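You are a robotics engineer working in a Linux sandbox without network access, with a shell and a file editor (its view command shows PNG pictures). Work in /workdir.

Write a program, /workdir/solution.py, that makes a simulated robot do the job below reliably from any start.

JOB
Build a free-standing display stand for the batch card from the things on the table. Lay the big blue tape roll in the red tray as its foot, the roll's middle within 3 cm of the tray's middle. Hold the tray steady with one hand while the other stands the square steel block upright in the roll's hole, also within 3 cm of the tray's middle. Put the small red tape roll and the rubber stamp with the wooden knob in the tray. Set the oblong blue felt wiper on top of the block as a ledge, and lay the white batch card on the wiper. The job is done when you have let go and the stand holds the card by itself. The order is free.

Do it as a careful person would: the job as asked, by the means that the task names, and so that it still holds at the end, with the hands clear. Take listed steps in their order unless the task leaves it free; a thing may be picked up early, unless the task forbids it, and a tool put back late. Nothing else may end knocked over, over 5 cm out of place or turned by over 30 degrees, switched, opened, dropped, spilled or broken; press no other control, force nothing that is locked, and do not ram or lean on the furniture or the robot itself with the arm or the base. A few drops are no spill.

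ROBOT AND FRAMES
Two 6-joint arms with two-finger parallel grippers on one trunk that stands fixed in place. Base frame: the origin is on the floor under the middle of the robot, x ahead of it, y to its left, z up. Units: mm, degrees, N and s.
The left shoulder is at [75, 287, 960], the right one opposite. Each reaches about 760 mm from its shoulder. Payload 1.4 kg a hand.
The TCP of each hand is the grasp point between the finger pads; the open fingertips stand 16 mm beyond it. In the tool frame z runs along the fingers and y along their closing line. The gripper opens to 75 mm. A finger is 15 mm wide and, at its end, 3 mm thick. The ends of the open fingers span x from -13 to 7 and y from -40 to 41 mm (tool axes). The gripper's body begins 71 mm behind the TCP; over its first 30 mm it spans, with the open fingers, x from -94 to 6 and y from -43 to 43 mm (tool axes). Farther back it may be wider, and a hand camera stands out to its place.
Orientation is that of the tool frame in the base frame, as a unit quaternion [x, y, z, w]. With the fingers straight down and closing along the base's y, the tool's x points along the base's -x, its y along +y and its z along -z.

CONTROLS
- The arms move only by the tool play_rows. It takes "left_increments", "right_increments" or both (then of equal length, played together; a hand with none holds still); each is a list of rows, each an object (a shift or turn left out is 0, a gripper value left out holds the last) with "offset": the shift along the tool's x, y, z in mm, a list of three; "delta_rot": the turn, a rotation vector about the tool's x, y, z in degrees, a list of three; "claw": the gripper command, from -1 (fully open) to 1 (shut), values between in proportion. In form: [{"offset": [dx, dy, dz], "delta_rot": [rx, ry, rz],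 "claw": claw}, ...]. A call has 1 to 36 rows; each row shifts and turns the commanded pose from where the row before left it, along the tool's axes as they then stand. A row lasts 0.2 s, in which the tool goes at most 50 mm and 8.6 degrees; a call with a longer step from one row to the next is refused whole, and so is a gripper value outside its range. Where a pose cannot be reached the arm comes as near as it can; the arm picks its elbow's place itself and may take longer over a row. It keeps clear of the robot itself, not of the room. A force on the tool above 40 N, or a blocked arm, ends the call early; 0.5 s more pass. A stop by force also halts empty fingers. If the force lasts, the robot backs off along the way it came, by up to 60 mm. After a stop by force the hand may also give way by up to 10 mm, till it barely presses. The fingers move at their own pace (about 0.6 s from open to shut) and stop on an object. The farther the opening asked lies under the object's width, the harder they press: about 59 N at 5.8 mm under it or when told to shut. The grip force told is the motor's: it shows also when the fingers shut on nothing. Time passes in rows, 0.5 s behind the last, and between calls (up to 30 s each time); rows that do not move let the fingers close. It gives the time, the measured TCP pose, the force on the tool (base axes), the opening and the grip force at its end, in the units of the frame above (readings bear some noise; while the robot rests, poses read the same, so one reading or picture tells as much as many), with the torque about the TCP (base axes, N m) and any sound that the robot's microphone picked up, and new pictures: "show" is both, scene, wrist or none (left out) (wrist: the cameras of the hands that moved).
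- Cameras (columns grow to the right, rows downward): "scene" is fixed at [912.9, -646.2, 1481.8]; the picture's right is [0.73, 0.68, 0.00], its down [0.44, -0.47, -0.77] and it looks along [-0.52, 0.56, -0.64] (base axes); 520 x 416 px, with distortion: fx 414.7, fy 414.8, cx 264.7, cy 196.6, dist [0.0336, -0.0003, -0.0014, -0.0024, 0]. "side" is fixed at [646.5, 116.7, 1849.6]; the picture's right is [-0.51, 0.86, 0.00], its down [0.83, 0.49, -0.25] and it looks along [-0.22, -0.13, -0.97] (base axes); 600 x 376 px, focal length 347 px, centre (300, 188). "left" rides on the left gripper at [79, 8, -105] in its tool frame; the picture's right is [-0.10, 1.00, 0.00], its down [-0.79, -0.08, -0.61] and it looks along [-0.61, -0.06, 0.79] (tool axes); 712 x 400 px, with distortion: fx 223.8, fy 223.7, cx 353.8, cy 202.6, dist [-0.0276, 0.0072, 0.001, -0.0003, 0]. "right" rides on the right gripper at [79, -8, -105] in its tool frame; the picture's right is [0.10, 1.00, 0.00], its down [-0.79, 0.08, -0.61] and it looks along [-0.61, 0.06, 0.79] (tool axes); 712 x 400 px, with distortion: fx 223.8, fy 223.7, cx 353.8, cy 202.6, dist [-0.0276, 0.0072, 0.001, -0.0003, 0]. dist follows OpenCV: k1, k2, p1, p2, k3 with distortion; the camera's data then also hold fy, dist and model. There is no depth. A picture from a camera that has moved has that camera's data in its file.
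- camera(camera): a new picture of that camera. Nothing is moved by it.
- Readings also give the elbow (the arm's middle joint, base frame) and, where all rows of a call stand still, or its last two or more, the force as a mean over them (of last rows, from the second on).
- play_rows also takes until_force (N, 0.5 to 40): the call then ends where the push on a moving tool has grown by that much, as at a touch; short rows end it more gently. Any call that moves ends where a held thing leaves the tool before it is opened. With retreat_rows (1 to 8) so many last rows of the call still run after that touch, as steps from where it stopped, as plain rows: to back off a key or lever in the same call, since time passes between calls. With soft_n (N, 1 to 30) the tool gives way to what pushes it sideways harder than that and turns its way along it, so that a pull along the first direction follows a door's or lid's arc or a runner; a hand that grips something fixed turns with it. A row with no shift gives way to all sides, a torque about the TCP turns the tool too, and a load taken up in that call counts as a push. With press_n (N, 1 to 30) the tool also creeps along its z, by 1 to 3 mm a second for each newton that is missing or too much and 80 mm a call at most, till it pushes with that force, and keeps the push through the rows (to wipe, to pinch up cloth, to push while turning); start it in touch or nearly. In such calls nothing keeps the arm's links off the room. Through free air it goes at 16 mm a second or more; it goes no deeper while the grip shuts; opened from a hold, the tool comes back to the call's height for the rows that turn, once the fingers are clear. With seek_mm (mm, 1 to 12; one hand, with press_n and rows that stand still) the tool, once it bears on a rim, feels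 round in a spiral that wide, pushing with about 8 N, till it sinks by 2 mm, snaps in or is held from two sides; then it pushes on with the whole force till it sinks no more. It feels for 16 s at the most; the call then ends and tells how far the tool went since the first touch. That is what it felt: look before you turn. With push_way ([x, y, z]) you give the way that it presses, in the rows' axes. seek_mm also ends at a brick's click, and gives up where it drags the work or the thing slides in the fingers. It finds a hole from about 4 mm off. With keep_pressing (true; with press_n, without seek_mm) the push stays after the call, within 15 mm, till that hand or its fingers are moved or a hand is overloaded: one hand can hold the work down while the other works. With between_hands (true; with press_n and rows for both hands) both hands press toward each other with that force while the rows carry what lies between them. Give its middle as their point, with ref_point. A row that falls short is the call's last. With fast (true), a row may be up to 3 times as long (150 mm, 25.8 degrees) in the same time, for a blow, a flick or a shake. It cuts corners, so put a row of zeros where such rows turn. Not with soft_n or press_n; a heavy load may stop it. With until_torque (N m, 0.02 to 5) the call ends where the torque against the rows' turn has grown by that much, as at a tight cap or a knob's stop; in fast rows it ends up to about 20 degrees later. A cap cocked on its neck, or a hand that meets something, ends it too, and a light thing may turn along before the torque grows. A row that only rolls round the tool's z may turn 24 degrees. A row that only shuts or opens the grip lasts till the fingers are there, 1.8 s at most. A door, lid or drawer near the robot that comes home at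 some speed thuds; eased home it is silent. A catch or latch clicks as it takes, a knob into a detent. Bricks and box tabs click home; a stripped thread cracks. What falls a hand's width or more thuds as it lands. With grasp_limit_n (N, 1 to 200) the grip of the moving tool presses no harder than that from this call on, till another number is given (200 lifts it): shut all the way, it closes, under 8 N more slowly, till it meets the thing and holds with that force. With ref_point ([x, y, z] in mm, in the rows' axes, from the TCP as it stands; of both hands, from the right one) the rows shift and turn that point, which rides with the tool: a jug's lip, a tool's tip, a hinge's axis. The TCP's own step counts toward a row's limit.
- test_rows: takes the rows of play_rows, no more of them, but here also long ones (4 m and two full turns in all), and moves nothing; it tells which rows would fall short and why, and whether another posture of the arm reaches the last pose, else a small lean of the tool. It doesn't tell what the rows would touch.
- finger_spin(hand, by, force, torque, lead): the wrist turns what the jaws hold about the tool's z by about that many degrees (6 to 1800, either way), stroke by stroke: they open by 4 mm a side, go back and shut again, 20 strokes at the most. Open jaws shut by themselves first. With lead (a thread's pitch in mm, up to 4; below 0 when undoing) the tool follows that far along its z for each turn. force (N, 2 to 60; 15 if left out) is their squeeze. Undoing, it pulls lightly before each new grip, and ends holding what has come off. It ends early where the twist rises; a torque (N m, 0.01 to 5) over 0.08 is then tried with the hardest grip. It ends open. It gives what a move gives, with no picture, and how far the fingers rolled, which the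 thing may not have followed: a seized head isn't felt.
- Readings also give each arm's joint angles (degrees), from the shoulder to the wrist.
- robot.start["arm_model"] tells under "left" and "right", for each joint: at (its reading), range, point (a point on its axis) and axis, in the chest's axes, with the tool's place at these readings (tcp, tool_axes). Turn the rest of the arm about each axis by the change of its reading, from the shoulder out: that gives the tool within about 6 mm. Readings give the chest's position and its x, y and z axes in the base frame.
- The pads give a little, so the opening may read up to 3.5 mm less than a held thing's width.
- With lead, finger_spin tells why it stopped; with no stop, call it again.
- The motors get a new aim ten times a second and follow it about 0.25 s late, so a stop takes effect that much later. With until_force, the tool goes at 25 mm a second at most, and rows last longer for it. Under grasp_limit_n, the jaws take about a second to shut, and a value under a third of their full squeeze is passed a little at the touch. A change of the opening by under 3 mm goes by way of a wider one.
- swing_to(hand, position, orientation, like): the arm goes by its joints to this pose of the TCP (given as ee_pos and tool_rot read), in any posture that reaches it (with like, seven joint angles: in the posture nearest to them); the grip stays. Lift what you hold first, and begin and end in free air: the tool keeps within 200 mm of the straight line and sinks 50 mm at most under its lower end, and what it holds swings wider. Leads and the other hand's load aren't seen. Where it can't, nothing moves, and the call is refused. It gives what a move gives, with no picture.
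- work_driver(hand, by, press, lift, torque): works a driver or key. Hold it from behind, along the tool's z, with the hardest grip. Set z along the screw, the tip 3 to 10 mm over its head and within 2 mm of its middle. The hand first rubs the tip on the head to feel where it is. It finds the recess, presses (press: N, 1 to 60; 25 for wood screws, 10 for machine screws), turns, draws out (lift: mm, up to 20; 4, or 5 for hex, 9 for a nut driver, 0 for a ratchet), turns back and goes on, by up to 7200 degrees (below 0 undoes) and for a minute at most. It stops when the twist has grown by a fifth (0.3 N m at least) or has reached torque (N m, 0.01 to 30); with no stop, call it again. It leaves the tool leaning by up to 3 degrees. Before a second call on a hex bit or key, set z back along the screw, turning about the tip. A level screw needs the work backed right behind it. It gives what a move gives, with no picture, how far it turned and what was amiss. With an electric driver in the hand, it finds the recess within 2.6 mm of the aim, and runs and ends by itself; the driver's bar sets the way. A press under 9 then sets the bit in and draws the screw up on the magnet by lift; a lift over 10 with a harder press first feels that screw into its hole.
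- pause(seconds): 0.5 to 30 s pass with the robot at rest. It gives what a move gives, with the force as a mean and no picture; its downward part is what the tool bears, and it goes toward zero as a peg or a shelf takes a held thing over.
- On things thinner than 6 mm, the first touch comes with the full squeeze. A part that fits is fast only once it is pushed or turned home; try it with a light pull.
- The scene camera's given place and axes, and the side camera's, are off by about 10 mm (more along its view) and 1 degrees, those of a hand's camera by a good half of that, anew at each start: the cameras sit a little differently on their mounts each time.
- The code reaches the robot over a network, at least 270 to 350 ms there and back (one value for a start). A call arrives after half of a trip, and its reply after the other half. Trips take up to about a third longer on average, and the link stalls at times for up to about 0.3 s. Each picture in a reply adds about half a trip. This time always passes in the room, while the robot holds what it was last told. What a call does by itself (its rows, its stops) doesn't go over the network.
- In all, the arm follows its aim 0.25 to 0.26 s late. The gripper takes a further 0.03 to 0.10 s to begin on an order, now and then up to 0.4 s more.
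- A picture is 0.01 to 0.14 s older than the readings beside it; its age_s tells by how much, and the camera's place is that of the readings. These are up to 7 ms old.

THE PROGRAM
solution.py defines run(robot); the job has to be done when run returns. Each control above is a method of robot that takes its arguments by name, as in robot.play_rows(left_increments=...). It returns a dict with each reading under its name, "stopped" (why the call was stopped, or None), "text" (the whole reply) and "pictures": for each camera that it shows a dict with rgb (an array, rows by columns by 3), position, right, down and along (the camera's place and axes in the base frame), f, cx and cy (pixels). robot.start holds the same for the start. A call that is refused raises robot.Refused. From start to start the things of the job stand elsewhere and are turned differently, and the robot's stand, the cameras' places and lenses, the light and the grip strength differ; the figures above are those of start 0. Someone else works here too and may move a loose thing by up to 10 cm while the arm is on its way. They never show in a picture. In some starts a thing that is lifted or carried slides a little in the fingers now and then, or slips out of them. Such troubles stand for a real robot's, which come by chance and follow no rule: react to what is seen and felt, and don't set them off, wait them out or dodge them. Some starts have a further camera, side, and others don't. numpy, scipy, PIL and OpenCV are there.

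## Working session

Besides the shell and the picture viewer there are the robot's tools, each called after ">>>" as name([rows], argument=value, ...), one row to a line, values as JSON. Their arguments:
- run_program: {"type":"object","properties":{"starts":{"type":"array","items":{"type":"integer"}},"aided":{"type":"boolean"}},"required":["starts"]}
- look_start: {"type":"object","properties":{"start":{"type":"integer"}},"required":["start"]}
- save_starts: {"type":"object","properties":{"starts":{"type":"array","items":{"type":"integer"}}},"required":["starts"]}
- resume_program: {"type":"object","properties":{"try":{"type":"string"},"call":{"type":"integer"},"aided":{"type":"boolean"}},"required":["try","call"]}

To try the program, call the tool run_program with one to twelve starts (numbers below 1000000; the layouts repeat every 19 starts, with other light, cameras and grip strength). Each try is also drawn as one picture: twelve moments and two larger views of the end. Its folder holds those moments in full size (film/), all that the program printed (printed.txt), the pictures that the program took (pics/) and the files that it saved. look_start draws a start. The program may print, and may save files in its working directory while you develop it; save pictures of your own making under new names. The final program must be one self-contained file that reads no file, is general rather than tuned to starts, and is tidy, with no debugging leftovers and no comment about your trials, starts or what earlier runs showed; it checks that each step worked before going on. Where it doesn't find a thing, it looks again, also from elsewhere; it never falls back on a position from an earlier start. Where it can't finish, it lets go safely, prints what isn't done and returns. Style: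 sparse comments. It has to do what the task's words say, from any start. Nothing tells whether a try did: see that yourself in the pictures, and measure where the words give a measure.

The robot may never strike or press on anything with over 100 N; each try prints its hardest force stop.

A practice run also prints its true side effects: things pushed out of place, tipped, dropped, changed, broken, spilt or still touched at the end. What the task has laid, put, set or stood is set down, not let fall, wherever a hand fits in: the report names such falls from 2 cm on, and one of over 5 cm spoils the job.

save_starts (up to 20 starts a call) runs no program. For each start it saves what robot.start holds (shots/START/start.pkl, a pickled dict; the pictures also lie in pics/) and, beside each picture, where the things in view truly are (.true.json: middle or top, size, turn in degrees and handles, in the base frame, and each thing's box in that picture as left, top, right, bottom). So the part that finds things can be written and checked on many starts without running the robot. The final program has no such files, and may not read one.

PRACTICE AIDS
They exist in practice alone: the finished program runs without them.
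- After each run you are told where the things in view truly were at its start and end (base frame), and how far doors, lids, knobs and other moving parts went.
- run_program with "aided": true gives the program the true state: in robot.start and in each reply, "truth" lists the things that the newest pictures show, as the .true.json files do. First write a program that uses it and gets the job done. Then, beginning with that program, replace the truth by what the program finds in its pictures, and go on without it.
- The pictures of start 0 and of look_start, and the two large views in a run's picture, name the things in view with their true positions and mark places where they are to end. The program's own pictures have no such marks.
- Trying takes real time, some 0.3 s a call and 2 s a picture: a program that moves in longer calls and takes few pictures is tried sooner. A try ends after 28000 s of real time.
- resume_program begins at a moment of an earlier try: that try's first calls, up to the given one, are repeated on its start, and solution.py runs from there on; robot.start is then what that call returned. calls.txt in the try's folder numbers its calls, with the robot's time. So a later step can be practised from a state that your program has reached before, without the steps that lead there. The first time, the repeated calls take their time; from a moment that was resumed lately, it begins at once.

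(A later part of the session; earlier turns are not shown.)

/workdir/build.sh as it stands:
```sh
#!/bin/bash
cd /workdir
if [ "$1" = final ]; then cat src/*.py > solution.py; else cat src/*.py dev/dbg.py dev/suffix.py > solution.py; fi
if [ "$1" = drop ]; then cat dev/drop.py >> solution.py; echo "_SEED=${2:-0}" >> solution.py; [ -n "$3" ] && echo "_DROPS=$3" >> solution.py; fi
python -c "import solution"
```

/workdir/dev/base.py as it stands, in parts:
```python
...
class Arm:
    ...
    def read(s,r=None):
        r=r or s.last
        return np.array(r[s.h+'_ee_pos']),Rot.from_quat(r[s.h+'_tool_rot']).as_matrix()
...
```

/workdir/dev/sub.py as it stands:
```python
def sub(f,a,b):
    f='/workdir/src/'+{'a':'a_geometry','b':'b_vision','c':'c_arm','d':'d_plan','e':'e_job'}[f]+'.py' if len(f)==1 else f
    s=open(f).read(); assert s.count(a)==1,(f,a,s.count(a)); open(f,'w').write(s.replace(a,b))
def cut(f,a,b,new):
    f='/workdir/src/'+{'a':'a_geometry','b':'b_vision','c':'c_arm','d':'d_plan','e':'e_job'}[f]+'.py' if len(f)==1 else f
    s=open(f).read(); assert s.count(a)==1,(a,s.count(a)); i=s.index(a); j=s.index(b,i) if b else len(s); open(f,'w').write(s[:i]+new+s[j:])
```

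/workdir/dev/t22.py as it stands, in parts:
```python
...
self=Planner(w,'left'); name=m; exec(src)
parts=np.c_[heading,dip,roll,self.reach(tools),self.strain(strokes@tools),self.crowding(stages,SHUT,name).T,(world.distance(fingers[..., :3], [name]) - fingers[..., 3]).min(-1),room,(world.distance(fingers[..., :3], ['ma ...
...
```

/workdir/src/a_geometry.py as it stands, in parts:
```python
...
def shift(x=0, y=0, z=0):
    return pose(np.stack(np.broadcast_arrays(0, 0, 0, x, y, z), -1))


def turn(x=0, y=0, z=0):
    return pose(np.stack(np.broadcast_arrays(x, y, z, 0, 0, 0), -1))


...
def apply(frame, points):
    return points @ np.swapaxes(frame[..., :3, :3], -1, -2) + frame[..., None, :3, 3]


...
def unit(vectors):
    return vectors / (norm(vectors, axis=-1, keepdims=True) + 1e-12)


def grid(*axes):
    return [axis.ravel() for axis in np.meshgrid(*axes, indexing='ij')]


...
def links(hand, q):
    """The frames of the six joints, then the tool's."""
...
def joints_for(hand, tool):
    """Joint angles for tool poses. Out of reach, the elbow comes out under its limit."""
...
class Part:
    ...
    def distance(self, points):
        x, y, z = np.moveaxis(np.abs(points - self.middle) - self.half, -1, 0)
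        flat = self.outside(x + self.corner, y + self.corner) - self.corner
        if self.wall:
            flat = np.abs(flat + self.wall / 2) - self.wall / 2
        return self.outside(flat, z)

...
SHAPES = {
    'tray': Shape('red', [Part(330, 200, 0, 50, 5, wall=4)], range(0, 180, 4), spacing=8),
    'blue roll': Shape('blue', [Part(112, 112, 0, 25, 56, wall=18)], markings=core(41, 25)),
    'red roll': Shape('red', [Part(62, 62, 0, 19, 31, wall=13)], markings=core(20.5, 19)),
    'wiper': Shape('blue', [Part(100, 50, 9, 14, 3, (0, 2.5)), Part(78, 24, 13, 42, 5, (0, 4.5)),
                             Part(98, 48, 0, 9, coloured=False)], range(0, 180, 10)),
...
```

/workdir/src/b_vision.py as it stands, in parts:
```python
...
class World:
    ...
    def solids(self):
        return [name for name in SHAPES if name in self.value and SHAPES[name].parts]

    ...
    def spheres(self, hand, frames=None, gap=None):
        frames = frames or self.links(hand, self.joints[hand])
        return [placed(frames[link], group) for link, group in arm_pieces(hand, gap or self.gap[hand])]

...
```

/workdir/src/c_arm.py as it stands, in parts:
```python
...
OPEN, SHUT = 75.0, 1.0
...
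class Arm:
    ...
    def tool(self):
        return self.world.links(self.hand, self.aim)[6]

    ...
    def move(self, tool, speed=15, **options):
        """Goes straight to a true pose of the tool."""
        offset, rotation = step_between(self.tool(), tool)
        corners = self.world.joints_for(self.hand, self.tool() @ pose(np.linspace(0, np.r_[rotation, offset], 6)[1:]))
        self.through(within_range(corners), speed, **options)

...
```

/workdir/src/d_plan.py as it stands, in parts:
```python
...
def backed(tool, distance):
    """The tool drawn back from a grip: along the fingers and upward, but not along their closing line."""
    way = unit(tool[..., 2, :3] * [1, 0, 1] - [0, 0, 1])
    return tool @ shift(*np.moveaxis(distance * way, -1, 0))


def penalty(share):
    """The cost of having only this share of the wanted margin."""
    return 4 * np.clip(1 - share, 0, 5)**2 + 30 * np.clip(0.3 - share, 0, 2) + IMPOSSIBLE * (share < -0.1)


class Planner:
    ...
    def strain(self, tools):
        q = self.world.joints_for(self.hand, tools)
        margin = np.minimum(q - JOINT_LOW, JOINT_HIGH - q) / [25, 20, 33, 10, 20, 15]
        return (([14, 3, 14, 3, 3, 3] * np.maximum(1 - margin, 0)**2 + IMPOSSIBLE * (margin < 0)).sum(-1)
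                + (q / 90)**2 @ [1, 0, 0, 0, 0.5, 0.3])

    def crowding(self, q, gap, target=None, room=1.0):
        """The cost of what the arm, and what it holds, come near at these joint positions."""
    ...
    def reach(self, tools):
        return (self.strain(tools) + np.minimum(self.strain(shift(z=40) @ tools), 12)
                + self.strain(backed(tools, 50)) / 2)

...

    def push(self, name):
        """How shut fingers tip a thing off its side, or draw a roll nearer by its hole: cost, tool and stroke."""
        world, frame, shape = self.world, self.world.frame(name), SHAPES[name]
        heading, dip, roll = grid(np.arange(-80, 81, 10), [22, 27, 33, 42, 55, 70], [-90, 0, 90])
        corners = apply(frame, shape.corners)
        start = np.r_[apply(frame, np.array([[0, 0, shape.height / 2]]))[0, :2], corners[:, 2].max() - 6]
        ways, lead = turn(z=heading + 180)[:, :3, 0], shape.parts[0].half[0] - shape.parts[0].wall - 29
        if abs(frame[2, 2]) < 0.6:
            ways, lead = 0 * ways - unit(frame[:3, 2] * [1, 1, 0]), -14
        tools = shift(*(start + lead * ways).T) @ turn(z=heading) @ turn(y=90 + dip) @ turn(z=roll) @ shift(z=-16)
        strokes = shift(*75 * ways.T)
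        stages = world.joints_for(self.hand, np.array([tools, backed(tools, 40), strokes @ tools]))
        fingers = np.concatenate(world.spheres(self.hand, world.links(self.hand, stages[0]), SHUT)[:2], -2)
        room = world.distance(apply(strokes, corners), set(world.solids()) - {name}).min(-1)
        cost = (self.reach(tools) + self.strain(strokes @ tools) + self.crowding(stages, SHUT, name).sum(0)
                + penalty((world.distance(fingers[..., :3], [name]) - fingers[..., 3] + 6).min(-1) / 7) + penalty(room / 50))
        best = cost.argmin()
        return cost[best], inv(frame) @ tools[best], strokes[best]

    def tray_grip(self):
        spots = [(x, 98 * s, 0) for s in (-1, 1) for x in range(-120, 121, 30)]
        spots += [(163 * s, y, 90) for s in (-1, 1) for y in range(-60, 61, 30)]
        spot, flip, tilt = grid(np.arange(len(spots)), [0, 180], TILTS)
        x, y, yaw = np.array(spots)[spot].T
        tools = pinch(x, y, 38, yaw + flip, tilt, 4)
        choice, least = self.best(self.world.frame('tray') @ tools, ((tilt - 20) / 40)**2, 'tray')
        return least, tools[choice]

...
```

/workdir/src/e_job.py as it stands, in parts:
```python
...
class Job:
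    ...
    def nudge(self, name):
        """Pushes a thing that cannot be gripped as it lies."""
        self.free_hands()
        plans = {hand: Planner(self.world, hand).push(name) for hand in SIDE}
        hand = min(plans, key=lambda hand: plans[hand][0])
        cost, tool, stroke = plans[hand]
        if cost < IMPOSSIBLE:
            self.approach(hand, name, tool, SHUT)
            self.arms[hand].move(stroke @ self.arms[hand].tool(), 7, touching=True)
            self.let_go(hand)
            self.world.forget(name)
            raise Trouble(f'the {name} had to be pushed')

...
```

```bash
cd /workdir; cat src/b_vision.py
```

```text
# Pictures.

HUES = {'red': (-23, -15, 8, 18), 'blue': (190, 200, 290, 335), 'wood': (0, 14, 39, 46), 'green': (95, 110, 160, 175)}


class View:
    def __init__(self, camera, picture):
        self.camera = camera
        self.image = np.asarray(picture['rgb'], np.float32)
        self.focal = np.array([picture['f'], picture.get('fy', picture['f'])])
        self.centre = np.array([picture['cx'], picture['cy']])
        self.distortion = picture.get('dist', np.zeros(5))
        self.pose = np.eye(4)
        self.free = np.pad(np.ones(np.array(self.image.shape[:2]) - 8, np.float32), 4)
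        pixels = self.image[::4, ::4].reshape(-1, 3)
        low, high = pixels.min(1), pixels.max(1)
        grey = np.vstack([pixels[(low > 50) & (high < 240) & (low > 0.55 * high)], np.ones((50, 3))])
        self.white = 255 * np.median(grey / grey.mean(1, keepdims=True), 0)
        self.maps = {}

    def project(self, points):
        x, y, z = np.moveaxis((points - self.pose[:3, 3]) @ self.pose[:3, :3], -1, 0)
        x, y = (np.where(z > 10, np.clip(v / np.maximum(z, 10), -2.5, 2.5), 2.5) for v in (x, y))
        k1, k2, p1, p2, k3 = self.distortion
        r = x * x + y * y
        gain = 1 + r * (k1 + r * (k2 + r * k3)) + 2 * (p1 * y + p2 * x)
        return np.stack([x * gain + p2 * r, y * gain + p1 * r], -1) * self.focal + self.centre

    def trace(self, points, steps):
        """Pixels, outward normals and lengths of pieces of outline."""
        pixels = self.project(points)
        along = (self.project(points + steps * 0.01) - pixels) * 100
        length = np.minimum(norm(along, axis=1), 8) * (sample(self.free, pixels) > 0.99)
        return pixels, unit(along[:, ::-1] * [-1, 1]), length

    def cover(self, spheres):
        spheres = spheres[(spheres[:, :3] - self.pose[:3, 3]) @ self.pose[:3, 2] > 15]
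        if len(spheres):
            angles = np.arange(8) * np.pi / 4
            ring = np.c_[np.cos(angles), np.sin(angles)] @ self.pose[:3, :2].T
            pixels = self.project(spheres[:, None, :3] + (spheres[:, None, 3:] + 2) * ring)
            cv2.fillConvexPoly(self.free, cv2.convexHull(pixels.reshape(-1, 2).round().astype(np.int32)), 0)

    def likeness(self, colour, rgb):
        hue, saturation, value = cv2.split(cv2.cvtColor((rgb / self.white).astype(np.float32), cv2.COLOR_RGB2HSV))
        if colour == 'dark':
            return ramp(value, 0.36, 0.26)
        if colour == 'white':
            return ramp(value, 0.5, 0.7) * ramp(saturation, 0.36, 0.26)
        a, b, c, d = HUES[colour]
        hue = (hue - a) % 360 + a
        return ramp(hue, a, b) * ramp(hue, d, c) * ramp(saturation, 0.24, 0.4) * ramp(value, 0.03, 0.09)

    def map(self, colour, blur=0):
        """How much each pixel looks like the colour; for steel, the direction of its edge (angle doubled)."""
        if (colour, blur) not in self.maps:
            if blur:
                result = cv2.GaussianBlur(self.map(colour), (0, 0), blur)
            elif colour == 'steel':
                smooth = cv2.GaussianBlur(self.image, (0, 0), 0.7)
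                gx, gy = (cv2.Sobel(smooth, -1, *order, scale=1 / 8) for order in ((1, 0), (0, 1)))
                xx, yy, xy = (cv2.GaussianBlur(g.mean(2), (0, 0), 0.8) for g in (gx * gx, gy * gy, gx * gy))
                floor = 4 + 0.25 * cv2.GaussianBlur(xx + yy, (0, 0), 2.5)
                result = np.dstack([xx - yy, 2 * xy]) / (xx + yy + floor)[..., None]
            else:
                result = self.likeness(colour, self.image)
            self.maps[colour, blur] = result
        return self.maps[colour, blur]

    def support(self, colour, pixels, normals, blur=0):
        """How much the picture looks like such a thing's outline there, up to 1."""
        step = normals * (1.5 + blur)
        if colour in HUES:
            return sample(self.map(colour, blur), pixels - step) - sample(self.map(colour, blur), pixels + step)
        field = sample(self.map('steel', blur), pixels)
        x, y = np.moveaxis(normals, -1, 0)
        along = field[..., 0] * (x * x - y * y) + field[..., 1] * 2 * x * y
        askew = np.abs(field[..., 1] * (x * x - y * y) - field[..., 0] * 2 * x * y)
        edge = np.maximum(along - 0.5 * askew, -0.25) * (1.35 + 0.3 * blur)
        return edge if colour == 'steel' else edge * sample(self.map(colour, blur), pixels - 1.5 * step)

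    def nearest_edges(self, colour, pixels, normals, reach):
        """How far along each normal the outline lies, and where there is one."""
        offsets = np.arange(-reach - 3, reach + 3.1, 0.5)
        line = pixels[:, None] + normals[:, None] * offsets[:, None]
        sideways = (normals[:, ::-1] * [-1, 1])[:, None]
        spread = (-1, 0, 1) if colour in HUES else (-2.4, -1.2, 0, 1.2, 2.4)
        profile = np.mean([sample(self.image, line + k * sideways) for k in spread], 0)
        change = norm(profile[:, 7:-5] - profile[:, 5:-7], axis=2)
        score = np.sqrt(change)
        if colour != 'steel':
            like = self.likeness(colour, profile)
            inside, outside = like[:, :-12] + like[:, 2:-10], like[:, 12:] + like[:, 10:-2]
            score *= np.maximum(inside - outside, 0) if colour in HUES else inside / 2
        peak = (change[:, 1:-1] >= change[:, 2:]) & (change[:, 1:-1] > change[:, :-2])
        score, offsets = score[:, 1:-1] * peak, offsets[7:-7]
        row, best = np.arange(len(score)), (score * np.exp(-0.5 * (offsets / reach)**2)).argmax(1)
        a, b, c = (change[row, best + k] for k in range(3))
        return offsets[best] + np.clip(0.25 * (c - a) / (np.abs(2 * b - a - c) + 1e-6), -0.3, 0.3), score[row, best] > 2


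def ramp(values, zero, one):
    return np.clip((values - zero) / (one - zero), 0, 1)


def sample(image, pixels):
    flat = pixels.reshape(-1, 2).astype(np.float32)
    table = np.pad(flat, ((0, 256 - len(flat) % 256), (0, 0))).reshape(-1, 256, 2)
    values = cv2.remap(image, table, None, cv2.INTER_LINEAR, borderMode=cv2.BORDER_REPLICATE)
    return values.reshape((-1,) + image.shape[2:])[:len(flat)].reshape(pixels.shape[:-1] + image.shape[2:])


class Fit:
    """A shape's outline laid on a picture, starting from a pose with a known spread."""

    def __init__(self, world, view, name, frame, spread):
        self.world, self.view, self.name, self.frame = world, view, name, frame
        self.colour = SHAPES[name].colour
        self.spread = spread + np.diag(MODEL_ERROR**2)
        self.twist = np.zeros(6)
        self.quality = self.weakest = self.surprise = 0.0
        self.in_view = self.outline()
        if self.in_view:
            self.refine(self.search())

    def outline(self):
        frame = nudged(self.frame, self.twist)
        points, self.pixels, self.normals, self.length, self.share = self.world.outline(self.view, self.name, frame)
        if len(points) < 10 or self.length.sum() < 20 or self.share < 0.15:
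            return False
        levers = points - frame[:3, 3]
        moves = [np.cross(axis, levers) * DEG for axis in np.eye(3)] + list(np.eye(3))
        self.flow = np.stack([self.view.project(points + 0.01 * move) - self.pixels for move in moves], -1) * 100
        self.slopes = np.einsum('ni,nij->nj', self.normals, self.flow)
        return True

    def search(self):
        root = np.linalg.cholesky(self.spread)
        play = np.sqrt(((self.slopes @ root)**2).sum(1).mean())
        draws = np.random.default_rng(0).normal(size=(1500, 6)) * np.linspace(0, 1, 1500)[:, None]**0.25
        scale, best = 1.5, np.zeros(6)
        while scale * play > 2.5:
            tries = best + scale * draws
            few = slice(None, None, 1 + len(self.pixels) // 70)
            pixels = self.pixels[few] + np.tensordot(tries @ root.T - self.twist, self.flow[few], (1, 2))
            support = self.view.support(self.colour, pixels, self.normals[few], min(int(scale * play / 7), 5))
            best = tries[np.argmax(np.average(support, 1, self.length[few]) - 0.003 * (tries**2).sum(1))]
            self.twist = root @ best
            if not self.outline():
                break
            scale *= 0.4
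        return play

    def refine(self, play):
        stiffness = inv(self.spread)
        for reach in (10, 6, 4, 3, 3) if play > 6 and self.colour in HUES else (4, 3, 3):
            if not self.outline():
                return
            offsets, found = self.view.nearest_edges(self.colour, self.pixels, self.normals, reach)
            aims = offsets + self.slopes @ self.twist
            trust = found * self.length / (2 + self.length.sum() / 150)
            for tolerance in (reach / 2, reach / 3, reach / 4):
                weights = trust / (1 + ((aims - self.slopes @ self.twist) / tolerance)**2)**2
                # Blur and glare may swell or shrink the whole outline.
                weighted = (self.slopes - weights @ self.slopes / (weights.sum() + 10)).T * weights
                self.information, self.evidence = weighted @ self.slopes, weighted @ aims
                self.twist = solve(stiffness + self.information, self.evidence)
        close = found & (np.abs(aims - self.slopes @ self.twist) < 1 + 0.5 * np.abs(self.flow[..., 3:]).max((1, 2)))
        support = self.view.support(self.colour, self.pixels + self.normals * offsets[:, None], self.normals)
        good, weighted = close * ramp(support, 0.1, 0.4), self.normals.T * self.length
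        self.quality = np.average(good, weights=self.length)
        # The quality of the edges that run in the least supported direction.
        self.weakest = eigvalsh(weighted * good @ self.normals + 0.9 * np.eye(2), weighted @ self.normals + 2 * np.eye(2))[0]
        self.surprise = self.twist @ stiffness @ self.twist


# What is known of the room.

MODEL_ERROR = np.array([0.2, 0.2, 0.2, 0.5, 0.5, 0.5])
ON_TABLE = np.array([0, 0, 0.8, 1, 1, 0])
FALLEN = np.array([0.8, 0.8, 0.8, 1, 1, 0.6])
IN_HAND = np.array([0.6, 1, 0.6, 0.6, 0.3, 0.6])
JOINT_PLAY = np.array([0.25, 0.2, 0.25, 0.35, 0.35, 0.35])
BENCH = (330, 800, -680, 600)
CONVINCING = 0.15
FALLEN_RESTS = ((0, 0), (0, 25), (25, 0), (54, 0), (68, 0), (90, 0), (90, 25))


def freedom(name, fallen):
    return FALLEN if fallen else ON_TABLE * [1, 1, len(SHAPES[name].yaws) > 1, 1, 1, 1]


class World:
    """A Kalman filter over the things' poses and the errors of the cameras and arms."""

    def __init__(self, start):
        self.value, self.parent, self.slot, self.last = {}, {}, {}, {}
        self.covariance = np.zeros((0, 0))
        self.joints = {hand: read_joints(start, hand) for hand in SIDE}
        self.gap = {hand: start[hand + '_finger_gap'] for hand in SIDE}
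        self.load = dict.fromkeys(SIDE, 0.0)
        self.mount = {hand: inv(read_pose(start, hand)) @ camera_pose(start['pictures'][hand]) for hand in SIDE}
        self.views, self.seen, self.missed, self.fallen = [], set(), set(), set()
        for hand in SIDE:
            self.add_arm(hand)
            self.put(hand + ' camera', self.mount[hand], [0.35, 0.35, 0.35, 5, 3, 5], hand)
            self.put(hand + ' fingers', np.eye(4), np.zeros(6), hand)

    def add_arm(self, hand):
        self.put(hand + ' base', shift(300, 300 * SIDE[hand], 960), [0.3, 0.3, 0.3, 8, 8, 8])
        self.put(hand + ' offsets', np.zeros(6), [0.6, 1, 1.7, 3, 1.5, 2.3])
        self.put(hand + ' play', np.zeros(6), JOINT_PLAY)
        self.put(hand + ' give', np.zeros(6), np.full(6, 0.15))
        self.put(hand, np.eye(4), [0.2, 0.2, 0.2, 5, 5, 5], hand + ' wrist')
        # The joints' offsets turn the hand much more than they shift it.
        frames = links(hand, [0, 30, 80, 50, 0, 0])
        mix = np.eye(len(self.covariance))
        mix[self.slot[hand + ' base'], self.slot[hand + ' offsets']][3:] = -joint_twists(frames, frames[-1][:3, 3]).T[3:]
        self.covariance = mix @ self.covariance @ mix.T

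    def put(self, name, value, sigma, parent=None):
        if name not in self.slot:
            self.slot[name] = slice(len(self.covariance), len(self.covariance) + 6)
            self.covariance = np.pad(self.covariance, (0, 6))
        self.value[name], self.parent[name] = value, parent
        self.covariance[self.slot[name]] = self.covariance[:, self.slot[name]] = 0
        self.loosen(name, sigma)
        self.frames = {}

    def loosen(self, name, sigma):
        self.covariance[self.slot[name], self.slot[name]] += np.diag(np.square(sigma))

    def freedom(self, name):
        return IN_HAND if self.parent.get(name) else freedom(name, name in self.fallen)

    def forget(self, name):
        self.last[name] = self.frame(name)
        del self.value[name], self.parent[name]
        self.frames = {}

    def solids(self):
        return [name for name in SHAPES if name in self.value and SHAPES[name].parts]

    def distance(self, points, names):
        nearest = np.full(points.shape[:-1], 999.0)
        for name in names:
            local = apply(inv(self.frame(name)), points)
            for part in SHAPES[name].parts:
                nearest = np.minimum(nearest, part.distance(local))
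        return nearest

    def in_tray(self, points):
        return (np.abs(apply(inv(self.frame('tray')), points)) < SHAPES['tray'].parts[0].half)[..., :2].all(-1)

    def joint_errors(self, hand, q):
        give = self.value[hand + ' give'] * sag(hand, q) * self.load[hand] if self.load[hand] else 0
        return self.value[hand + ' offsets'] + self.value[hand + ' play'] + give

    def base(self, hand):
        return self.value[hand + ' base'] @ shift(-300, -300 * SIDE[hand], -960)

    def links(self, hand, q):
        """Where the links and the tool truly are when the joints read q."""
        frames = [self.base(hand) @ frame for frame in links(hand, q + self.joint_errors(hand, q))]
        return frames[:6] + [frames[6] @ self.value[hand]]

    def joints_for(self, hand, tool):
        q = joints_for(hand, inv(self.base(hand)) @ tool @ inv(self.value[hand]))
        return q - self.joint_errors(hand, q)

    def spheres(self, hand, frames=None, gap=None):
        frames = frames or self.links(hand, self.joints[hand])
        return [placed(frames[link], group) for link, group in arm_pieces(hand, gap or self.gap[hand])]

    def frame(self, name):
        if name is None:
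            return np.eye(4)
        if name not in self.frames:
            self.frames[name] = (self.links(name, self.joints[name])[6] if name in SIDE
                                 else self.frame(self.parent[name]) @ self.value[name])
        return self.frames[name]

    def jacobian(self, name, point):
        """How a frame turns, and shifts at the point, with each number of the state."""
        result = np.zeros((6, len(self.covariance)))
        while name:
            frame = self.frame(name)
            axes = frame[:3, :3] @ self.value[name][:3, :3].T
            result[:, self.slot[name]] = np.block([[axes, 0 * axes],
                                                   [np.cross(axes.T, point - frame[:3, 3]).T * DEG, axes]])
            if name in SIDE:
                twists = joint_twists(self.links(name, self.joints[name]), point).T
                result[:, self.slot[name + ' offsets']] = result[:, self.slot[name + ' play']] = twists
                result[:, self.slot[name + ' give']] = twists * sag(name, self.joints[name]) * self.load[name]
            name = name + ' base' if name in SIDE else self.parent[name]
        return result

    def sense(self, reply):
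        for hand in SIDE:
            self.gap[hand] = reply[hand + '_finger_gap']
            self.track(hand, read_pose(reply, hand))

    def track(self, hand, tool):
        q, play = joints_for(hand, tool), hand + ' play'
        kept = np.exp(-np.abs(q - self.joints[hand]).max() / 25)
        self.value[play] = self.value[play] * kept
        self.covariance[self.slot[play]] *= kept
        self.covariance[:, self.slot[play]] *= kept
        self.loosen(play, JOINT_PLAY * np.sqrt(1 - kept**2))
        self.joints[hand], self.frames = q, {}

    def outline(self, view, name, frame):
        shape, eye = SHAPES[name], view.pose[None, :3, 3]
        _, points, steps, rim = shape.outline(apply(inv(frame), eye))
        points, sizes = apply(frame, points), norm(steps, axis=1)
        pixels, normals, length = view.trace(points, steps @ frame[:3, :3].T)
        shown = length > 0
        behind = points + unit(points - eye) * 300 * rim[:, None]
        for other in {name, *self.solids()} if shape.parts and shown.any() else ():
            back = inv(frame if other == name else self.frame(other))
            ends = apply(back, behind if SHAPES[other].colour == shape.colour else points)
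            for part in SHAPES[other].parts[:1 if other == name == 'machine' else None]:
                if part.coloured or other != name:
                    shown &= ~part.hides(apply(back, eye)[0], ends)
        return points[shown], pixels[shown], normals[shown], length[shown], sizes[shown].sum() / (sizes.sum() + 1e-9)

    def observe(self, view, name):
        camera, frame = view.camera + ' camera', self.frame(name)
        view.pose = self.frame(camera)
        relative = self.jacobian(name, frame[:3, 3]) - self.jacobian(camera, frame[:3, 3])
        fit = Fit(self, view, name, frame, relative @ self.covariance @ relative.T)
        if not fit.in_view:
            return
        if name in THINGS and (fit.quality < 0.7 or fit.surprise > 20):
            sigma = 12 * self.freedom(name)
            slack = relative[:, self.slot[name]] * sigma
            moved = Fit(self, view, name, frame, fit.spread + slack @ slack.T)
            clear = moved.share > 0.35 and moved.length.sum() > (60 if fit.colour in HUES else 200)
            better = moved.quality > fit.quality + (0.2 if fit.surprise < 20 else -0.05)
            if clear and better and moved.quality > 0.65 and moved.surprise < 20:
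                self.loosen(name, sigma)
                fit = moved
        if fit.quality > 0.5 and fit.surprise < 30:
            self.absorb(relative, fit)
            view.pose = self.frame(camera)
            self.seen.add((name, view.camera))
        elif fit.share > 0.4 and (fit.quality < 0.4 or fit.surprise > 30):
            self.missed.add(name)
        return fit

    def absorb(self, relative, fit):
        cross = self.covariance @ relative.T
        gain = cross @ inv(np.eye(6) + fit.information @ (relative @ cross + np.diag(MODEL_ERROR**2)))
        change = gain @ fit.evidence
        self.covariance -= gain @ fit.information @ cross.T
        self.covariance = (self.covariance + self.covariance.T) / 2
        for name, value in self.value.items():
            step = change[self.slot[name]]
            self.value[name] = value + step if value.ndim == 1 else nudged(value, step)
        self.frames = {}

    def look(self, pictures):
        self.seen, self.missed = set(), set()
        self.views = [View(camera, picture) for camera, picture in pictures.items()]
        for hand in SIDE.keys() & pictures.keys():
            self.track(hand, camera_pose(pictures[hand]) @ inv(self.mount[hand]))
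        known = [name for name in THINGS if name in self.value]
        for name in known:
            self.loosen(name, self.freedom(name) * (1 if self.parent[name] in SIDE else 0.3))
        for view in self.views:
            if view.camera + ' camera' not in self.value:
                self.put(view.camera + ' camera', camera_pose(pictures[view.camera]), [0.7, 0.7, 0.7, 9, 9, 10])
            if self.gap.get(view.camera, 0) > 74:
                self.observe(view, view.camera + ' fingers')
            view.pose = self.frame(view.camera + ' camera')
            for hand in SIDE:
                for group in self.spheres(hand)[:3 if hand == view.camera else None]:
                    view.cover(group)
            for name in known:
                self.observe(view, name)

    def candidates(self, name, views, rest, region):
        """The poses in the region at which the views look most like the thing."""
        shape = SHAPES[name]
        yaws = shape.yaws if rest[2, 2] > 0.99 else range(0, 360, 12)
        x, y = grid(np.arange(*region[:2], 5.0), np.arange(*region[2:], 5.0))
        spots = np.c_[x, y, np.full(len(x), TABLE)]
        if name != 'tray' and 'tray' in self.value:
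            spots[:, 2] += TRAY_FLOOR * self.in_tray(spots)
        middle = apply(rest, np.array([[0, 0, shape.height / 2]]))
        spots = spots[self.distance(spots + middle, set(self.solids()) - {name, 'tub'}) > 8]
        if shape.colour != 'steel':
            probes = shape.edges[::len(shape.edges) // 16, :3]
            like = sum(weight * sample(v.map(shape.colour, 1) * v.free,
                                       v.project(apply(rest, probes * [size, size, 1]) + spots[:, None])).mean(1)
                       for v in views for size, weight in ((0.7, 1), (1.8, -0.8 * (shape.colour in HUES))))
            spots = spots[np.argsort(-like)[:1500 if shape.colour in HUES else 8000]]
        scores = np.zeros((len(yaws), len(spots)))
        for view in views:
            near = np.nonzero(np.abs(view.project(spots + rest[:3, 3]) / view.centre - 1).max(1) < 1.2)[0]
            for k, yaw in enumerate(yaws):
                frame = turn(z=yaw) @ rest
                which, points, steps, _ = shape.outline(apply(inv(frame), view.pose[:3, 3] - spots[near]), 3)
                pixels, normals, length = view.trace(apply(frame, points) + spots[near][which], steps @ frame[:3, :3].T)
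                support = view.support(shape.colour, pixels, normals, 1)
                scores[k, near] += (np.bincount(which, support * length, len(near))
                                    / (np.bincount(which, length, len(near)) + 15))
        best, found = scores.max(0), []
        for _ in range(6):
            i = best.argmax()
            found.append(shift(*spots[i]) @ turn(z=yaws[scores[:, i].argmax()]) @ rest)
            best[norm(spots - spots[i], axis=1) < 20] = -np.inf
        return found

    def judge(self, name, views, frame, doubt):
        """How strongly the views speak for the thing being about there, and its best pose."""
        spread = np.diag(np.square(np.maximum(doubt, [0, 0, 0, 0, 0, doubt[3] / 2]) + 0.3))
        fits = [fit for fit in (Fit(self, view, name, frame, spread) for view in views) if fit.in_view]
        vote = sum((fit.weakest - 0.32) * fit.share * min(fit.length.sum() / 100, 2)**0.5 for fit in fits)
        good = [fit for fit in fits if fit.quality > 0.45]
        twist = solve(sum((fit.information for fit in good), inv(spread)), sum((fit.evidence for fit in good), np.zeros(6)))
        return vote, nudged(frame, twist * (doubt > 0))

    def likeliest(self, name, views, rests, region, fallen):
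        found = []
        for rest in rests:
            for frame in self.candidates(name, views, SHAPES[name].resting(*rest), region):
                for doubt in [5, 1.3] if self.solids() else [18]:
                    vote, frame = self.judge(name, views, frame, doubt * freedom(name, fallen))
                found.append((vote * (0.85 if fallen else 1), frame, fallen))
        return max(found, key=lambda result: result[0])

    def find(self, name, views, enough=2 * CONVINCING):
        """Searches the views for the thing, unless they show it where it is known to be. Gives the likeliest pose."""
        known = None
        if name in self.value:
            known = self.judge(name, views, self.frame(name), 2 * self.freedom(name))[0]
            if known > CONVINCING:
                return self.frame(name)
            self.last[name] = self.frame(name)
        vote, frame, fallen = self.likeliest(name, views, [(0, SHAPES['tub'].height * (name == 'card'))], BENCH, False)
        for spin in (0, 90, 45, 135) if name in self.last else ():
            if spin == 0 or (vote < 1 and spin < max(SHAPES[name].yaws)):
                region = np.repeat(self.last[name][:2, 3], 2) + [-150, 150, -150, 150]
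                result = self.likeliest(name, views, [(*rest, spin) for rest in FALLEN_RESTS], region, True)
                if result[0] > vote:
                    vote, frame, fallen = result
        if vote > enough:
            self.lay(name, frame, 10, fallen)
            for view in self.views:
                self.observe(view, name)
        elif known is not None and known < -2 * CONVINCING:
            self.forget(name)
        return frame

    def lay(self, name, frame, doubt, fallen=False):
        self.put(name, frame, doubt * freedom(name, fallen))
        self.fallen = self.fallen | {name} if fallen else self.fallen - {name}


def camera_pose(picture):
    frame = shift(*picture['position'])
    frame[:3, :3] = Rotation.from_matrix(np.array([picture[k] for k in ('right', 'down', 'along')]).T).as_matrix()
    return frame
```

```bash
cd /workdir; cat > /tmp/e.py <<'EOF'
exec(open('dev/sub.py').read())
cut('d', "    def push(self, name):", "    def tray_grip(self):", '''    def push(self, name):
        """How shut fingers tip a thing off its side, or draw a roll nearer by its hole: cost, tool and strokes."""
        world, frame, shape = self.world, self.world.frame(name), SHAPES[name]
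        heading, dip, roll = grid(np.arange(-80, 81, 10), [22, 27, 33, 42, 55, 70], [-90, 0, 90])
        corners = apply(frame, shape.corners)
        start = np.r_[apply(frame, np.array([[0, 0, shape.height / 2]]))[0, :2], corners[:, 2].max() - 6]
        ways, lead = turn(z=heading + 180)[:, :3, 0], shape.parts[0].half[0] - shape.parts[0].wall - 26
        if abs(frame[2, 2]) < 0.6:
            ways, lead = 0 * ways - unit(frame[:3, 2] * [1, 1, 0]), -14
        tools = shift(*(start + lead * ways).T) @ turn(z=heading) @ turn(y=90 + dip) @ turn(z=roll) @ shift(z=-16)
        above, strokes = shift(z=12) @ tools, shift(*75 * ways.T)
        stages = world.joints_for(self.hand, np.array([tools, above, backed(above, 40), strokes @ tools]))
        fingers = np.concatenate(world.spheres(self.hand, world.links(self.hand, stages[0]), SHUT)[:2], -2)
        room = world.distance(apply(strokes, corners), set(world.solids()) - {name}).min(-1)
        cost = (self.reach(tools) + self.strain(strokes @ tools) + self.crowding(stages, SHUT, name).sum(0)
                + penalty((world.distance(fingers[..., :3], [name]) - fingers[..., 3] + 6).min(-1) / 7) + penalty(room / 50))
        best = cost.argmin()
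        return cost[best], inv(frame) @ above[best], (shift(z=-12), strokes[best], shift(z=12))

''')
sub('e', '''        cost, tool, stroke = plans[hand]
''', '''        cost, tool, strokes = plans[hand]
''')
sub('e', '''            self.arms[hand].move(stroke @ self.arms[hand].tool(), 7, touching=True)
''', '''            for stroke in strokes:
                self.arms[hand].move(stroke @ self.arms[hand].tool(), 7, touching=True)
''')
EOF
python /tmp/e.py; cat dev/sub.py; cat dev/t22.py; cat dev/suffix.py; cat dev/drop.py; sed -n '/def push/,/def tray_grip/p' src/d_plan.py | tail -5
```

```text
def sub(f,a,b):
    f='/workdir/src/'+{'a':'a_geometry','b':'b_vision','c':'c_arm','d':'d_plan','e':'e_job'}[f]+'.py' if len(f)==1 else f
    s=open(f).read(); assert s.count(a)==1,(f,a,s.count(a)); open(f,'w').write(s.replace(a,b))
def cut(f,a,b,new):
    f='/workdir/src/'+{'a':'a_geometry','b':'b_vision','c':'c_arm','d':'d_plan','e':'e_job'}[f]+'.py' if len(f)==1 else f
    s=open(f).read(); assert s.count(a)==1,(a,s.count(a)); i=s.index(a); j=s.index(b,i) if b else len(s); open(f,'w').write(s[:i]+new+s[j:])
__name__='x'
exec(open('/workdir/dev/t18.py').read())
for run,n,m in (('020_start123',70,'wiper'),('020_start124',int(sys.argv[1]),'red roll')):
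    w=state(run,n); print(w.frame(m).round(2))
    for h in SIDE:
        c,T,S=Planner(w,h).push(m); T=w.frame(m)@T; print(h,round(c,1),(T@shift(z=16))[:3,3].round(),T[:3,2].round(2),S[:3,3].round(),w.joints_for(h,T).round())
import inspect,textwrap
src=textwrap.dedent(open('src/d_plan.py').read().split('    def push')[1].split('        best = cost.argmin()')[0].split('\n',2)[2])
self=Planner(w,'left'); name=m; exec(src)
parts=np.c_[heading,dip,roll,self.reach(tools),self.strain(strokes@tools),self.crowding(stages,SHUT,name).T,(world.distance(fingers[..., :3], [name]) - fingers[..., 3]).min(-1),room,(world.distance(fingers[..., :3], ['machine']) - fingers[..., 3]).min(-1)]
np.set_printoptions(linewidth=200); print(w.frame('machine')[:3,3]); print(parts[np.argsort(cost)[:6]].round()); print(parts[(abs(heading)<15)&(dip<40)&(roll!=0)].round())


# ---- development logging
import pickle, time, copy, traceback, builtins, os
_T={}; _REC=[]; _N=[0]
MOST_ATTEMPTS=7
def note(*a):
    with open('log.txt','a') as f: builtins.print(*a,file=f)
def print(*a): note('PRINT',*a); builtins.print(*a)
class _Rob:
    def __init__(s,r): s.r=r; s.start=r.start; s.Refused=r.Refused; s.n=0; s.tr(r.start)
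    def tr(s,r):
        if r.get('truth'): _T.update({t['name']:t for t in r['truth'] if t['name'] in NAMES})
    def __getattr__(s,k):
        def f(**kw):
            s.n+=1
            if k!='camera': _T.clear()
            try: r=getattr(s.r,k)(**kw)
            except s.Refused as e: note('REFUSED',k,e); raise
            if k=='camera': s.tr(r)
            hs=[h for h in SIDE if h+'_increments' in kw or kw.get('hand')==h]
            odd=[l for l in r['text'].split('\n') if not l.startswith(('time','left_','right_','chest','left joints allow','right joints allow','stops so far','stopped in'))]
            for h in hs:
                a=_J.arms[h]; q=read_joints(r,h)
                note('#%d t%.1f %s %s'%(s.n,r['time'],h,len(kw[h+'_increments']) if k=='play_rows' else 'swing'),'pos',np.array(r[h+'_ee_pos']).round().astype(int),'q',q.round().astype(int),'lag',(a.aim-q).round(1),'mm',links(h,q)[6][:3,3]-links(h,a.aim)[6][:3,3],'F',np.array(r[h+'_force']).round().astype(int),'gap',r[h+'_finger_gap'],r[h+'_grip_force'])
                _REC.append(dict(n=s.n,h=h,q=q,aim=a.aim.copy(),cmd=joints_for(h,a.command),head=a.heading.copy(),load=_J.world.load[h],held=a.held,bias=a.bias.copy(),k=k,t=r['time']))
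            if (odd and k!='camera') or r.get('stopped'): note('  ODD #%d'%s.n,k,r.get('stopped'),odd)
            return r
        return f
_obs=World.observe; _look=World.look; _find=World.find; _judge=World.judge; _Q=[]; _V=[]
def _o(w,v,m):
    f=_obs(w,v,m)
    if f: _Q.append('%s:%s %.2f/%d/%d%s'%(v.camera[:2],m[:5],f.quality,f.length.sum(),f.surprise,'' if (m,v.camera) in w.seen else '!'))
    return f
def _l(w,pics):
    _Q.clear(); _N[0]+=1
    st={k:copy.deepcopy(v) for k,v in w.__dict__.items() if k not in('views',)}
    pickle.dump(dict(state=st,pics={c:dict(p,rgb=cv2.imencode('.png',p['rgb'])[1]) for c,p in pics.items()},truth=dict(_T)),open('look%03d.pkl'%_N[0],'wb'))
    _look(w,pics); note('  L%d'%_N[0],' '.join(_Q))
    if _T: note('     err',fmt(errs(w,_T.values())))
    for v in w.views: cv2.imwrite('L%03d_%s.jpg'%(_N[0],v.camera),overlay(w,v))
def _j(w,*a):
    r=_judge(w,*a); _V.append(r); return r
def _f(w,m,*a,**k):
    t=time.process_time(); _V.clear(); known=m in w.value; r=_find(w,m,*a,**k)
    note('FIND',m,'was %.2f'%_V[0][0] if known else 'new',[(round(float(s),2),f[:3,3].round().astype(int).tolist(),round(np.degrees(np.arccos(min(f[2,2],1))))) for s,f in sorted(_V[known:],key=lambda r:-r[0])[:4]],'%.1fs'%(time.process_time()-t)); return r
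World.observe=_o; World.look=_l; World.find=_f; World.judge=_j
def _wrap(cls,k,show=None):
    g=getattr(cls,k)
    def f(s,*a,**kw):
        t=time.process_time()
        if not show: note('>>',k,[x for x in a if isinstance(x,(str,int,float))])
        r=g(s,*a,**kw)
        if show: note('  ..',k,show(s,a,r),'%.1fs'%(time.process_time()-t))
        return r
    setattr(cls,k,f)
for _k in [k for k,v in vars(Job).items() if callable(v) and k not in('__init__','look','travel','sees','rests','close_in','in_place','holds','unfinished','confirm','park','plan','uncover','bring','lies_on')]: _wrap(Job,_k)
_wrap(Job,'close_in',lambda s,a,r:np.r_[step_between(a[2](),s.world.frame(a[0]))])
_wrap(Planner,'best',lambda s,a,r:(s.hand,a[2],round(float(r[1]),1),'tilt %.0f'%np.degrees(np.arccos(-a[0][r[0]][2,2])),s.world.joints_for(s.hand,a[0][r[0]]).round().astype(int).tolist()))
def run(robot):
    global _J
    if 'left' not in robot.start['pictures']: robot.start['pictures']={c:robot.camera(camera=c)['pictures'][c] for c in('scene','left','right')}
    _J=Job(_Rob(robot))
    try: _J.run()
    except Exception: note(traceback.format_exc()); raise
    finally:
        pickle.dump(_REC,open('rec.pkl','wb')); note('END cpu',time.process_time())
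        for h in SIDE: note(h,'offsets',_J.world.value[h+' offsets'],'give',_J.world.value[h+' give'].round(2).tolist())


# ---- development only: open the hand on the way, to practise the recovery
_DROPS=['block']*6+['stamp']*3+['wiper','wiper','blue roll','blue roll','red roll']
class _Dropper:
    def __init__(s,r):
        s.r=r; s.start=dict(r.start,pictures={c:p for c,p in r.start['pictures'].items() if c!='side'}); s.Refused=r.Refused
        s.rng=np.random.default_rng(int(abs(sum(r.start['pictures']['scene']['position']))*10)+_SEED)
        s.thing=s.rng.choice(_DROPS); s.share=s.rng.uniform(0.15,0.55); s.tip=True; s.done=False; s.armed=False
        note('DROP planned',s.thing,s.share)
    def __getattr__(s,k): return getattr(s.r,k)
_follow=Arm.follow; _travel=Job.travel
def _tr(J,hand,tool,gap=None,**k):
    D=J.robot.r; D.armed=not D.done and J.arms[hand].held==D.thing
    return _travel(J,hand,tool,gap,**k)
def _fo(a,path,**kw):
    D=a.robot.r
    if not D.armed: return _follow(a,path,**kw)
    D.armed=False; D.done=True
    _follow(a,path[:max(1,int(len(path)*D.share))],**kw)
    if D.tip:
        az=D.rng.uniform(0,360,12); T=np.array([nudged(a.tool(),[38*np.cos(z*DEG),38*np.sin(z*DEG),0,0,0,0]) for z in az])
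        P=Planner(a.world,a.hand); c=P.strain(T)+P.crowding(a.world.joints_for(a.hand,T),40); a.move(T[np.argmin(np.maximum(c,8))])
    print('DROP',a.held,a.world.frame(a.held)[:3,3].round())
    a.robot.play_rows(**{a.hand+'_increments':[{'claw':-1},{},{},{}]})
    a.check(dict(a.robot.play_rows(**{a.hand+'_increments':[{'claw':1},{},{}]}),stopped='let fall on purpose'))
Arm.follow=_fo; Job.travel=_tr
_run=run
def run(robot): _run(_Dropper(robot))
                + penalty((world.distance(fingers[..., :3], [name]) - fingers[..., 3] + 6).min(-1) / 7) + penalty(room / 50))
        best = cost.argmin()
        return cost[best], inv(frame) @ above[best], (shift(z=-12), strokes[best], shift(z=12))

    def tray_grip(self):
```

```bash
cd /workdir; export OMP_NUM_THREADS=1 OPENBLAS_NUM_THREADS=1; sed -i 's/S\[:3,3\].round()/S[1][:3,3].round()/' dev/t22.py; ./build.sh; python dev/t22.py 95 2>&1 | head -24
```

```text
[[  -1.     0.     0.   556.9]
 [   0.     0.4    0.9 -374.5]
 [   0.     0.9   -0.4  808.3]
 [   0.     0.     0.     1. ]]
left 319.7 [ 558. -341.  837.] [ 0.2 -0.7 -0.7] [ -2. -75.   0.] [-49.  83.  13.  39. -15.  16.]
right 0.0 [ 558. -341.  837.] [ 0.3 -0.1 -0.9] [ -2. -75.   0.] [-4. 49. 64. 47. -1.  4.]
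[[  1.    0.    0.  673.4]
 [  0.    1.    0.  212. ]
 [  0.    0.    1.  780. ]
 [  0.    0.    0.    1. ]]
left 9.0 [681. 212. 805.] [ 0.9  0.  -0.4] [-75.   0.   0.] [ -6.  55. 104. -48.   6. -91.]
right 157.5 [680. 216. 805.] [ 0.8  0.5 -0.4] [-65. -38.   0.] [ 48.  95.  14.  -3. -17. -80.]
[ 663.6 -493.7  780. ]
[[  0.  22. -90.   1.   0.   1.   4.   0.   1.  -3.  39.   8.]
 [-60.  22. -90.   4.   0.   1.   3.   0.   1.  -3.  38.  10.]
 [-50.  22. -90.   1.   0.   1.   8.   0.   1.  -3.  37.   7.]
 [-10.  22. -90.   1.   0.   2.  11.   0.   1.  -3.  38.   7.]
 [-20.  22.  90.   1.   0.   2.  10.   0.   3.  -3.  37.   7.]
 [-20.  22. -90.   1.   0.   2.  12.   0.   2.  -3.  37.   7.]]
[[-10.  22. -90.   1.   0.   2.  11.   0.   1.  -3.  38.   7.]
 [-10.  22.  90.   1.   0.   1.   4.   0. 125.  -3.  38.   8.]
 [-10.  27. -90.   1.   0.   6. 120.   1.   0.  -1.  38.   2.]
 [-10.  27.  90.   1.   0.   2.  16.   1.   1.  -1.  38.   3.]
 [-10.  33. -90.   1.   0. 126. 131.  13.   0.  -0.  38.  -3.]
```

>>> run_program(starts=[163], aided=true)

```text
start 163: the program ran to its end; ended at 543 s after 282 calls; force stops 0; side effects: none; picture: runs/026_start163/film.png
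truly, at the start (base frame, mm): masking tape middle [591.0, -411.0, 792.0], turned -48.0 degrees; reject tray middle [520.0, 7.0, 805.0], turned -166.0 degrees; height gauge block middle [699.0, 186.0, 825.0], turned 41.0 degrees; insulating tape middle [609.0, 409.0, 789.0], turned 18.0 degrees; rubber stamp middle [446.0, -426.0, 819.0], turned 61.0 degrees; felt wiper middle [489.0, -213.0, 801.0], turned -94.0 degrees; batch card middle [460.0, 240.0, 811.0], turned -90.0 degrees; thermal paste tub middle [460.0, 240.0, 795.0], turned -90.0 degrees; main switch middle [475.0, -757.0, 852.0], turned to 0.0 degrees (shut -90.0, open 0.0); feed start button middle [450.0, -830.0, 847.0], slid to -0.0 (shut 0.0, open 5.0)
truly, at the end (base frame, mm): masking tape middle [523.0, 9.0, 796.0], turned 19.0 degrees; reject tray middle [520.0, 8.0, 805.0], turned -167.0 degrees; height gauge block middle [523.0, 11.0, 829.0], turned -66.0 degrees; insulating tape middle [419.0, 20.0, 793.0], turned -58.0 degrees; rubber stamp middle [427.0, -54.0, 823.0], turned 113.0 degrees; felt wiper middle [525.0, 13.0, 896.0], turned -140.0 degrees; batch card middle [523.0, 11.0, 918.0], turned -100.0 degrees; thermal paste tub middle [460.0, 240.0, 795.0], turned -90.0 degrees; busbar middle [575.0, 613.0, 787.0], turned -87.0 degrees; main switch middle [475.0, -757.0, 852.0], turned to 0.0 degrees (shut -90.0, open 0.0)
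truly, parts that move: main switch turns from -90 (shut) to 0 (open) degrees: 0 at the start, 0 to 0 on the way, 0 at the end; feed start button slides from 0 (shut) to 5 (open) mm: -0 at the start, -0 to -0 on the way, -0 at the end; pusher back button slides from 0 (shut) to 5 (open) mm: -0 at the start, -0 to -0 on the way, -0 at the end; stack press button slides from 0 (shut) to 5 (open) mm: -0 at the start, -0 to -0 on the way, -0 at the end; cell call button slides from 0 (shut) to 5 (open) mm: -0 at the start, -0 to -0 on the way, -0 at the end; clamp switch turns from -45 (shut) to 45 (open) degrees: -45 at the start, -45 to -45 on the way, -45 at the end; feed speed switch turns from -45 (shut) to 45 (open) degrees: -45 at the start, -45 to -45 on the way, -45 at the end; middle cupboard right door turns from 0 (shut) to 110 (open) degrees: 0 at the start, 0 to 0 on the way, 0 at the end
Trouble: the block has left the fingers
The stand holds the card.
```

>>> resume_program(try="020_start124", call=186, aided=true)

```text
start 124: the program ran to its end; ended at 740 s after 150 calls; force stops 0; side effects: none; picture: runs/027_start124/film.png
truly, at the start (base frame, mm): masking tape middle [521.0, -396.0, 792.0], turned 91.0 degrees; reject tray middle [543.0, -87.0, 805.0], turned 104.0 degrees; height gauge block middle [506.0, 134.0, 825.0], turned -72.0 degrees; insulating tape middle [650.0, 302.0, 789.0], turned -68.0 degrees; rubber stamp middle [383.0, -571.0, 819.0], turned 125.0 degrees; felt wiper middle [379.0, -351.0, 801.0], turned 60.0 degrees; batch card middle [410.0, 190.0, 811.0], turned -90.0 degrees; thermal paste tub middle [410.0, 190.0, 795.0], turned -90.0 degrees; main switch middle [425.0, -807.0, 852.0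], turned to 0.0 degrees (shut -90.0, open 0.0)
truly, at the end (base frame, mm): masking tape middle [546.0, -82.0, 796.0], turned 134.0 degrees; reject tray middle [543.0, -84.0, 805.0], turned 104.0 degrees; height gauge block middle [545.0, -81.0, 829.0], turned 134.0 degrees; insulating tape middle [544.0, 24.0, 793.0], turned -111.0 degrees; rubber stamp middle [533.0, -197.0, 823.0], turned -178.0 degrees; felt wiper middle [545.0, -80.0, 896.0], turned 29.0 degrees; batch card middle [547.0, -78.0, 918.0], turned -81.0 degrees; thermal paste tub middle [410.0, 190.0, 795.0], turned -90.0 degrees; busbar middle [525.0, 563.0, 787.0], turned -87.0 degrees; mica board middle [415.0, 690.0, 781.0], turned -88.0 degrees; busbar middle [525.0, 619.0, 787.0], turned -93.0 degrees; busbar middle [573.0, 563.0, 787.0], turned -91.0 degrees; busbar tray middle [550.0, 620.0, 790.0], turned -90.0 degrees; busbar middle [525.0, 675.0, 787.0], turned -94.0 degrees; busbar middle [573.0, 619.0, 787.0], turned -94.0 degrees; pusher back button middle [660.0, -430.0, 832.0], slid to -0.0 (shut 0.0, open 5.0)
truly, parts that move: main switch turns from -90 (shut) to 0 (open) degrees: 0 at the start, 0 to 0 on the way, 0 at the end; pusher back button slides from 0 (shut) to 5 (open) mm: -0 at the start, -0 to -0 on the way, -0 at the end; stack press button slides from 0 (shut) to 5 (open) mm: -0 at the start, -0 to -0 on the way, -0 at the end; cell call button slides from 0 (shut) to 5 (open) mm: -0 at the start, -0 to -0 on the way, -0 at the end; clamp switch turns from -45 (shut) to 45 (open) degrees: -45 at the start, -45 to -45 on the way, -45 at the end; stack pusher slides from 90 (shut) to -500 (open) mm: 0 at the start, 0 to 0 on the way, 0 at the end; middle cupboard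 left door turns from 0 (shut) to 110 (open) degrees: 0 at the start, 0 to 0 on the way, 0 at the end; feed start button slides from 0 (shut) to 5 (open) mm: -0 at the start, -0 to -0 on the way, -0 at the end
Trouble: the red roll had to be pushed
The stand holds the card.
```

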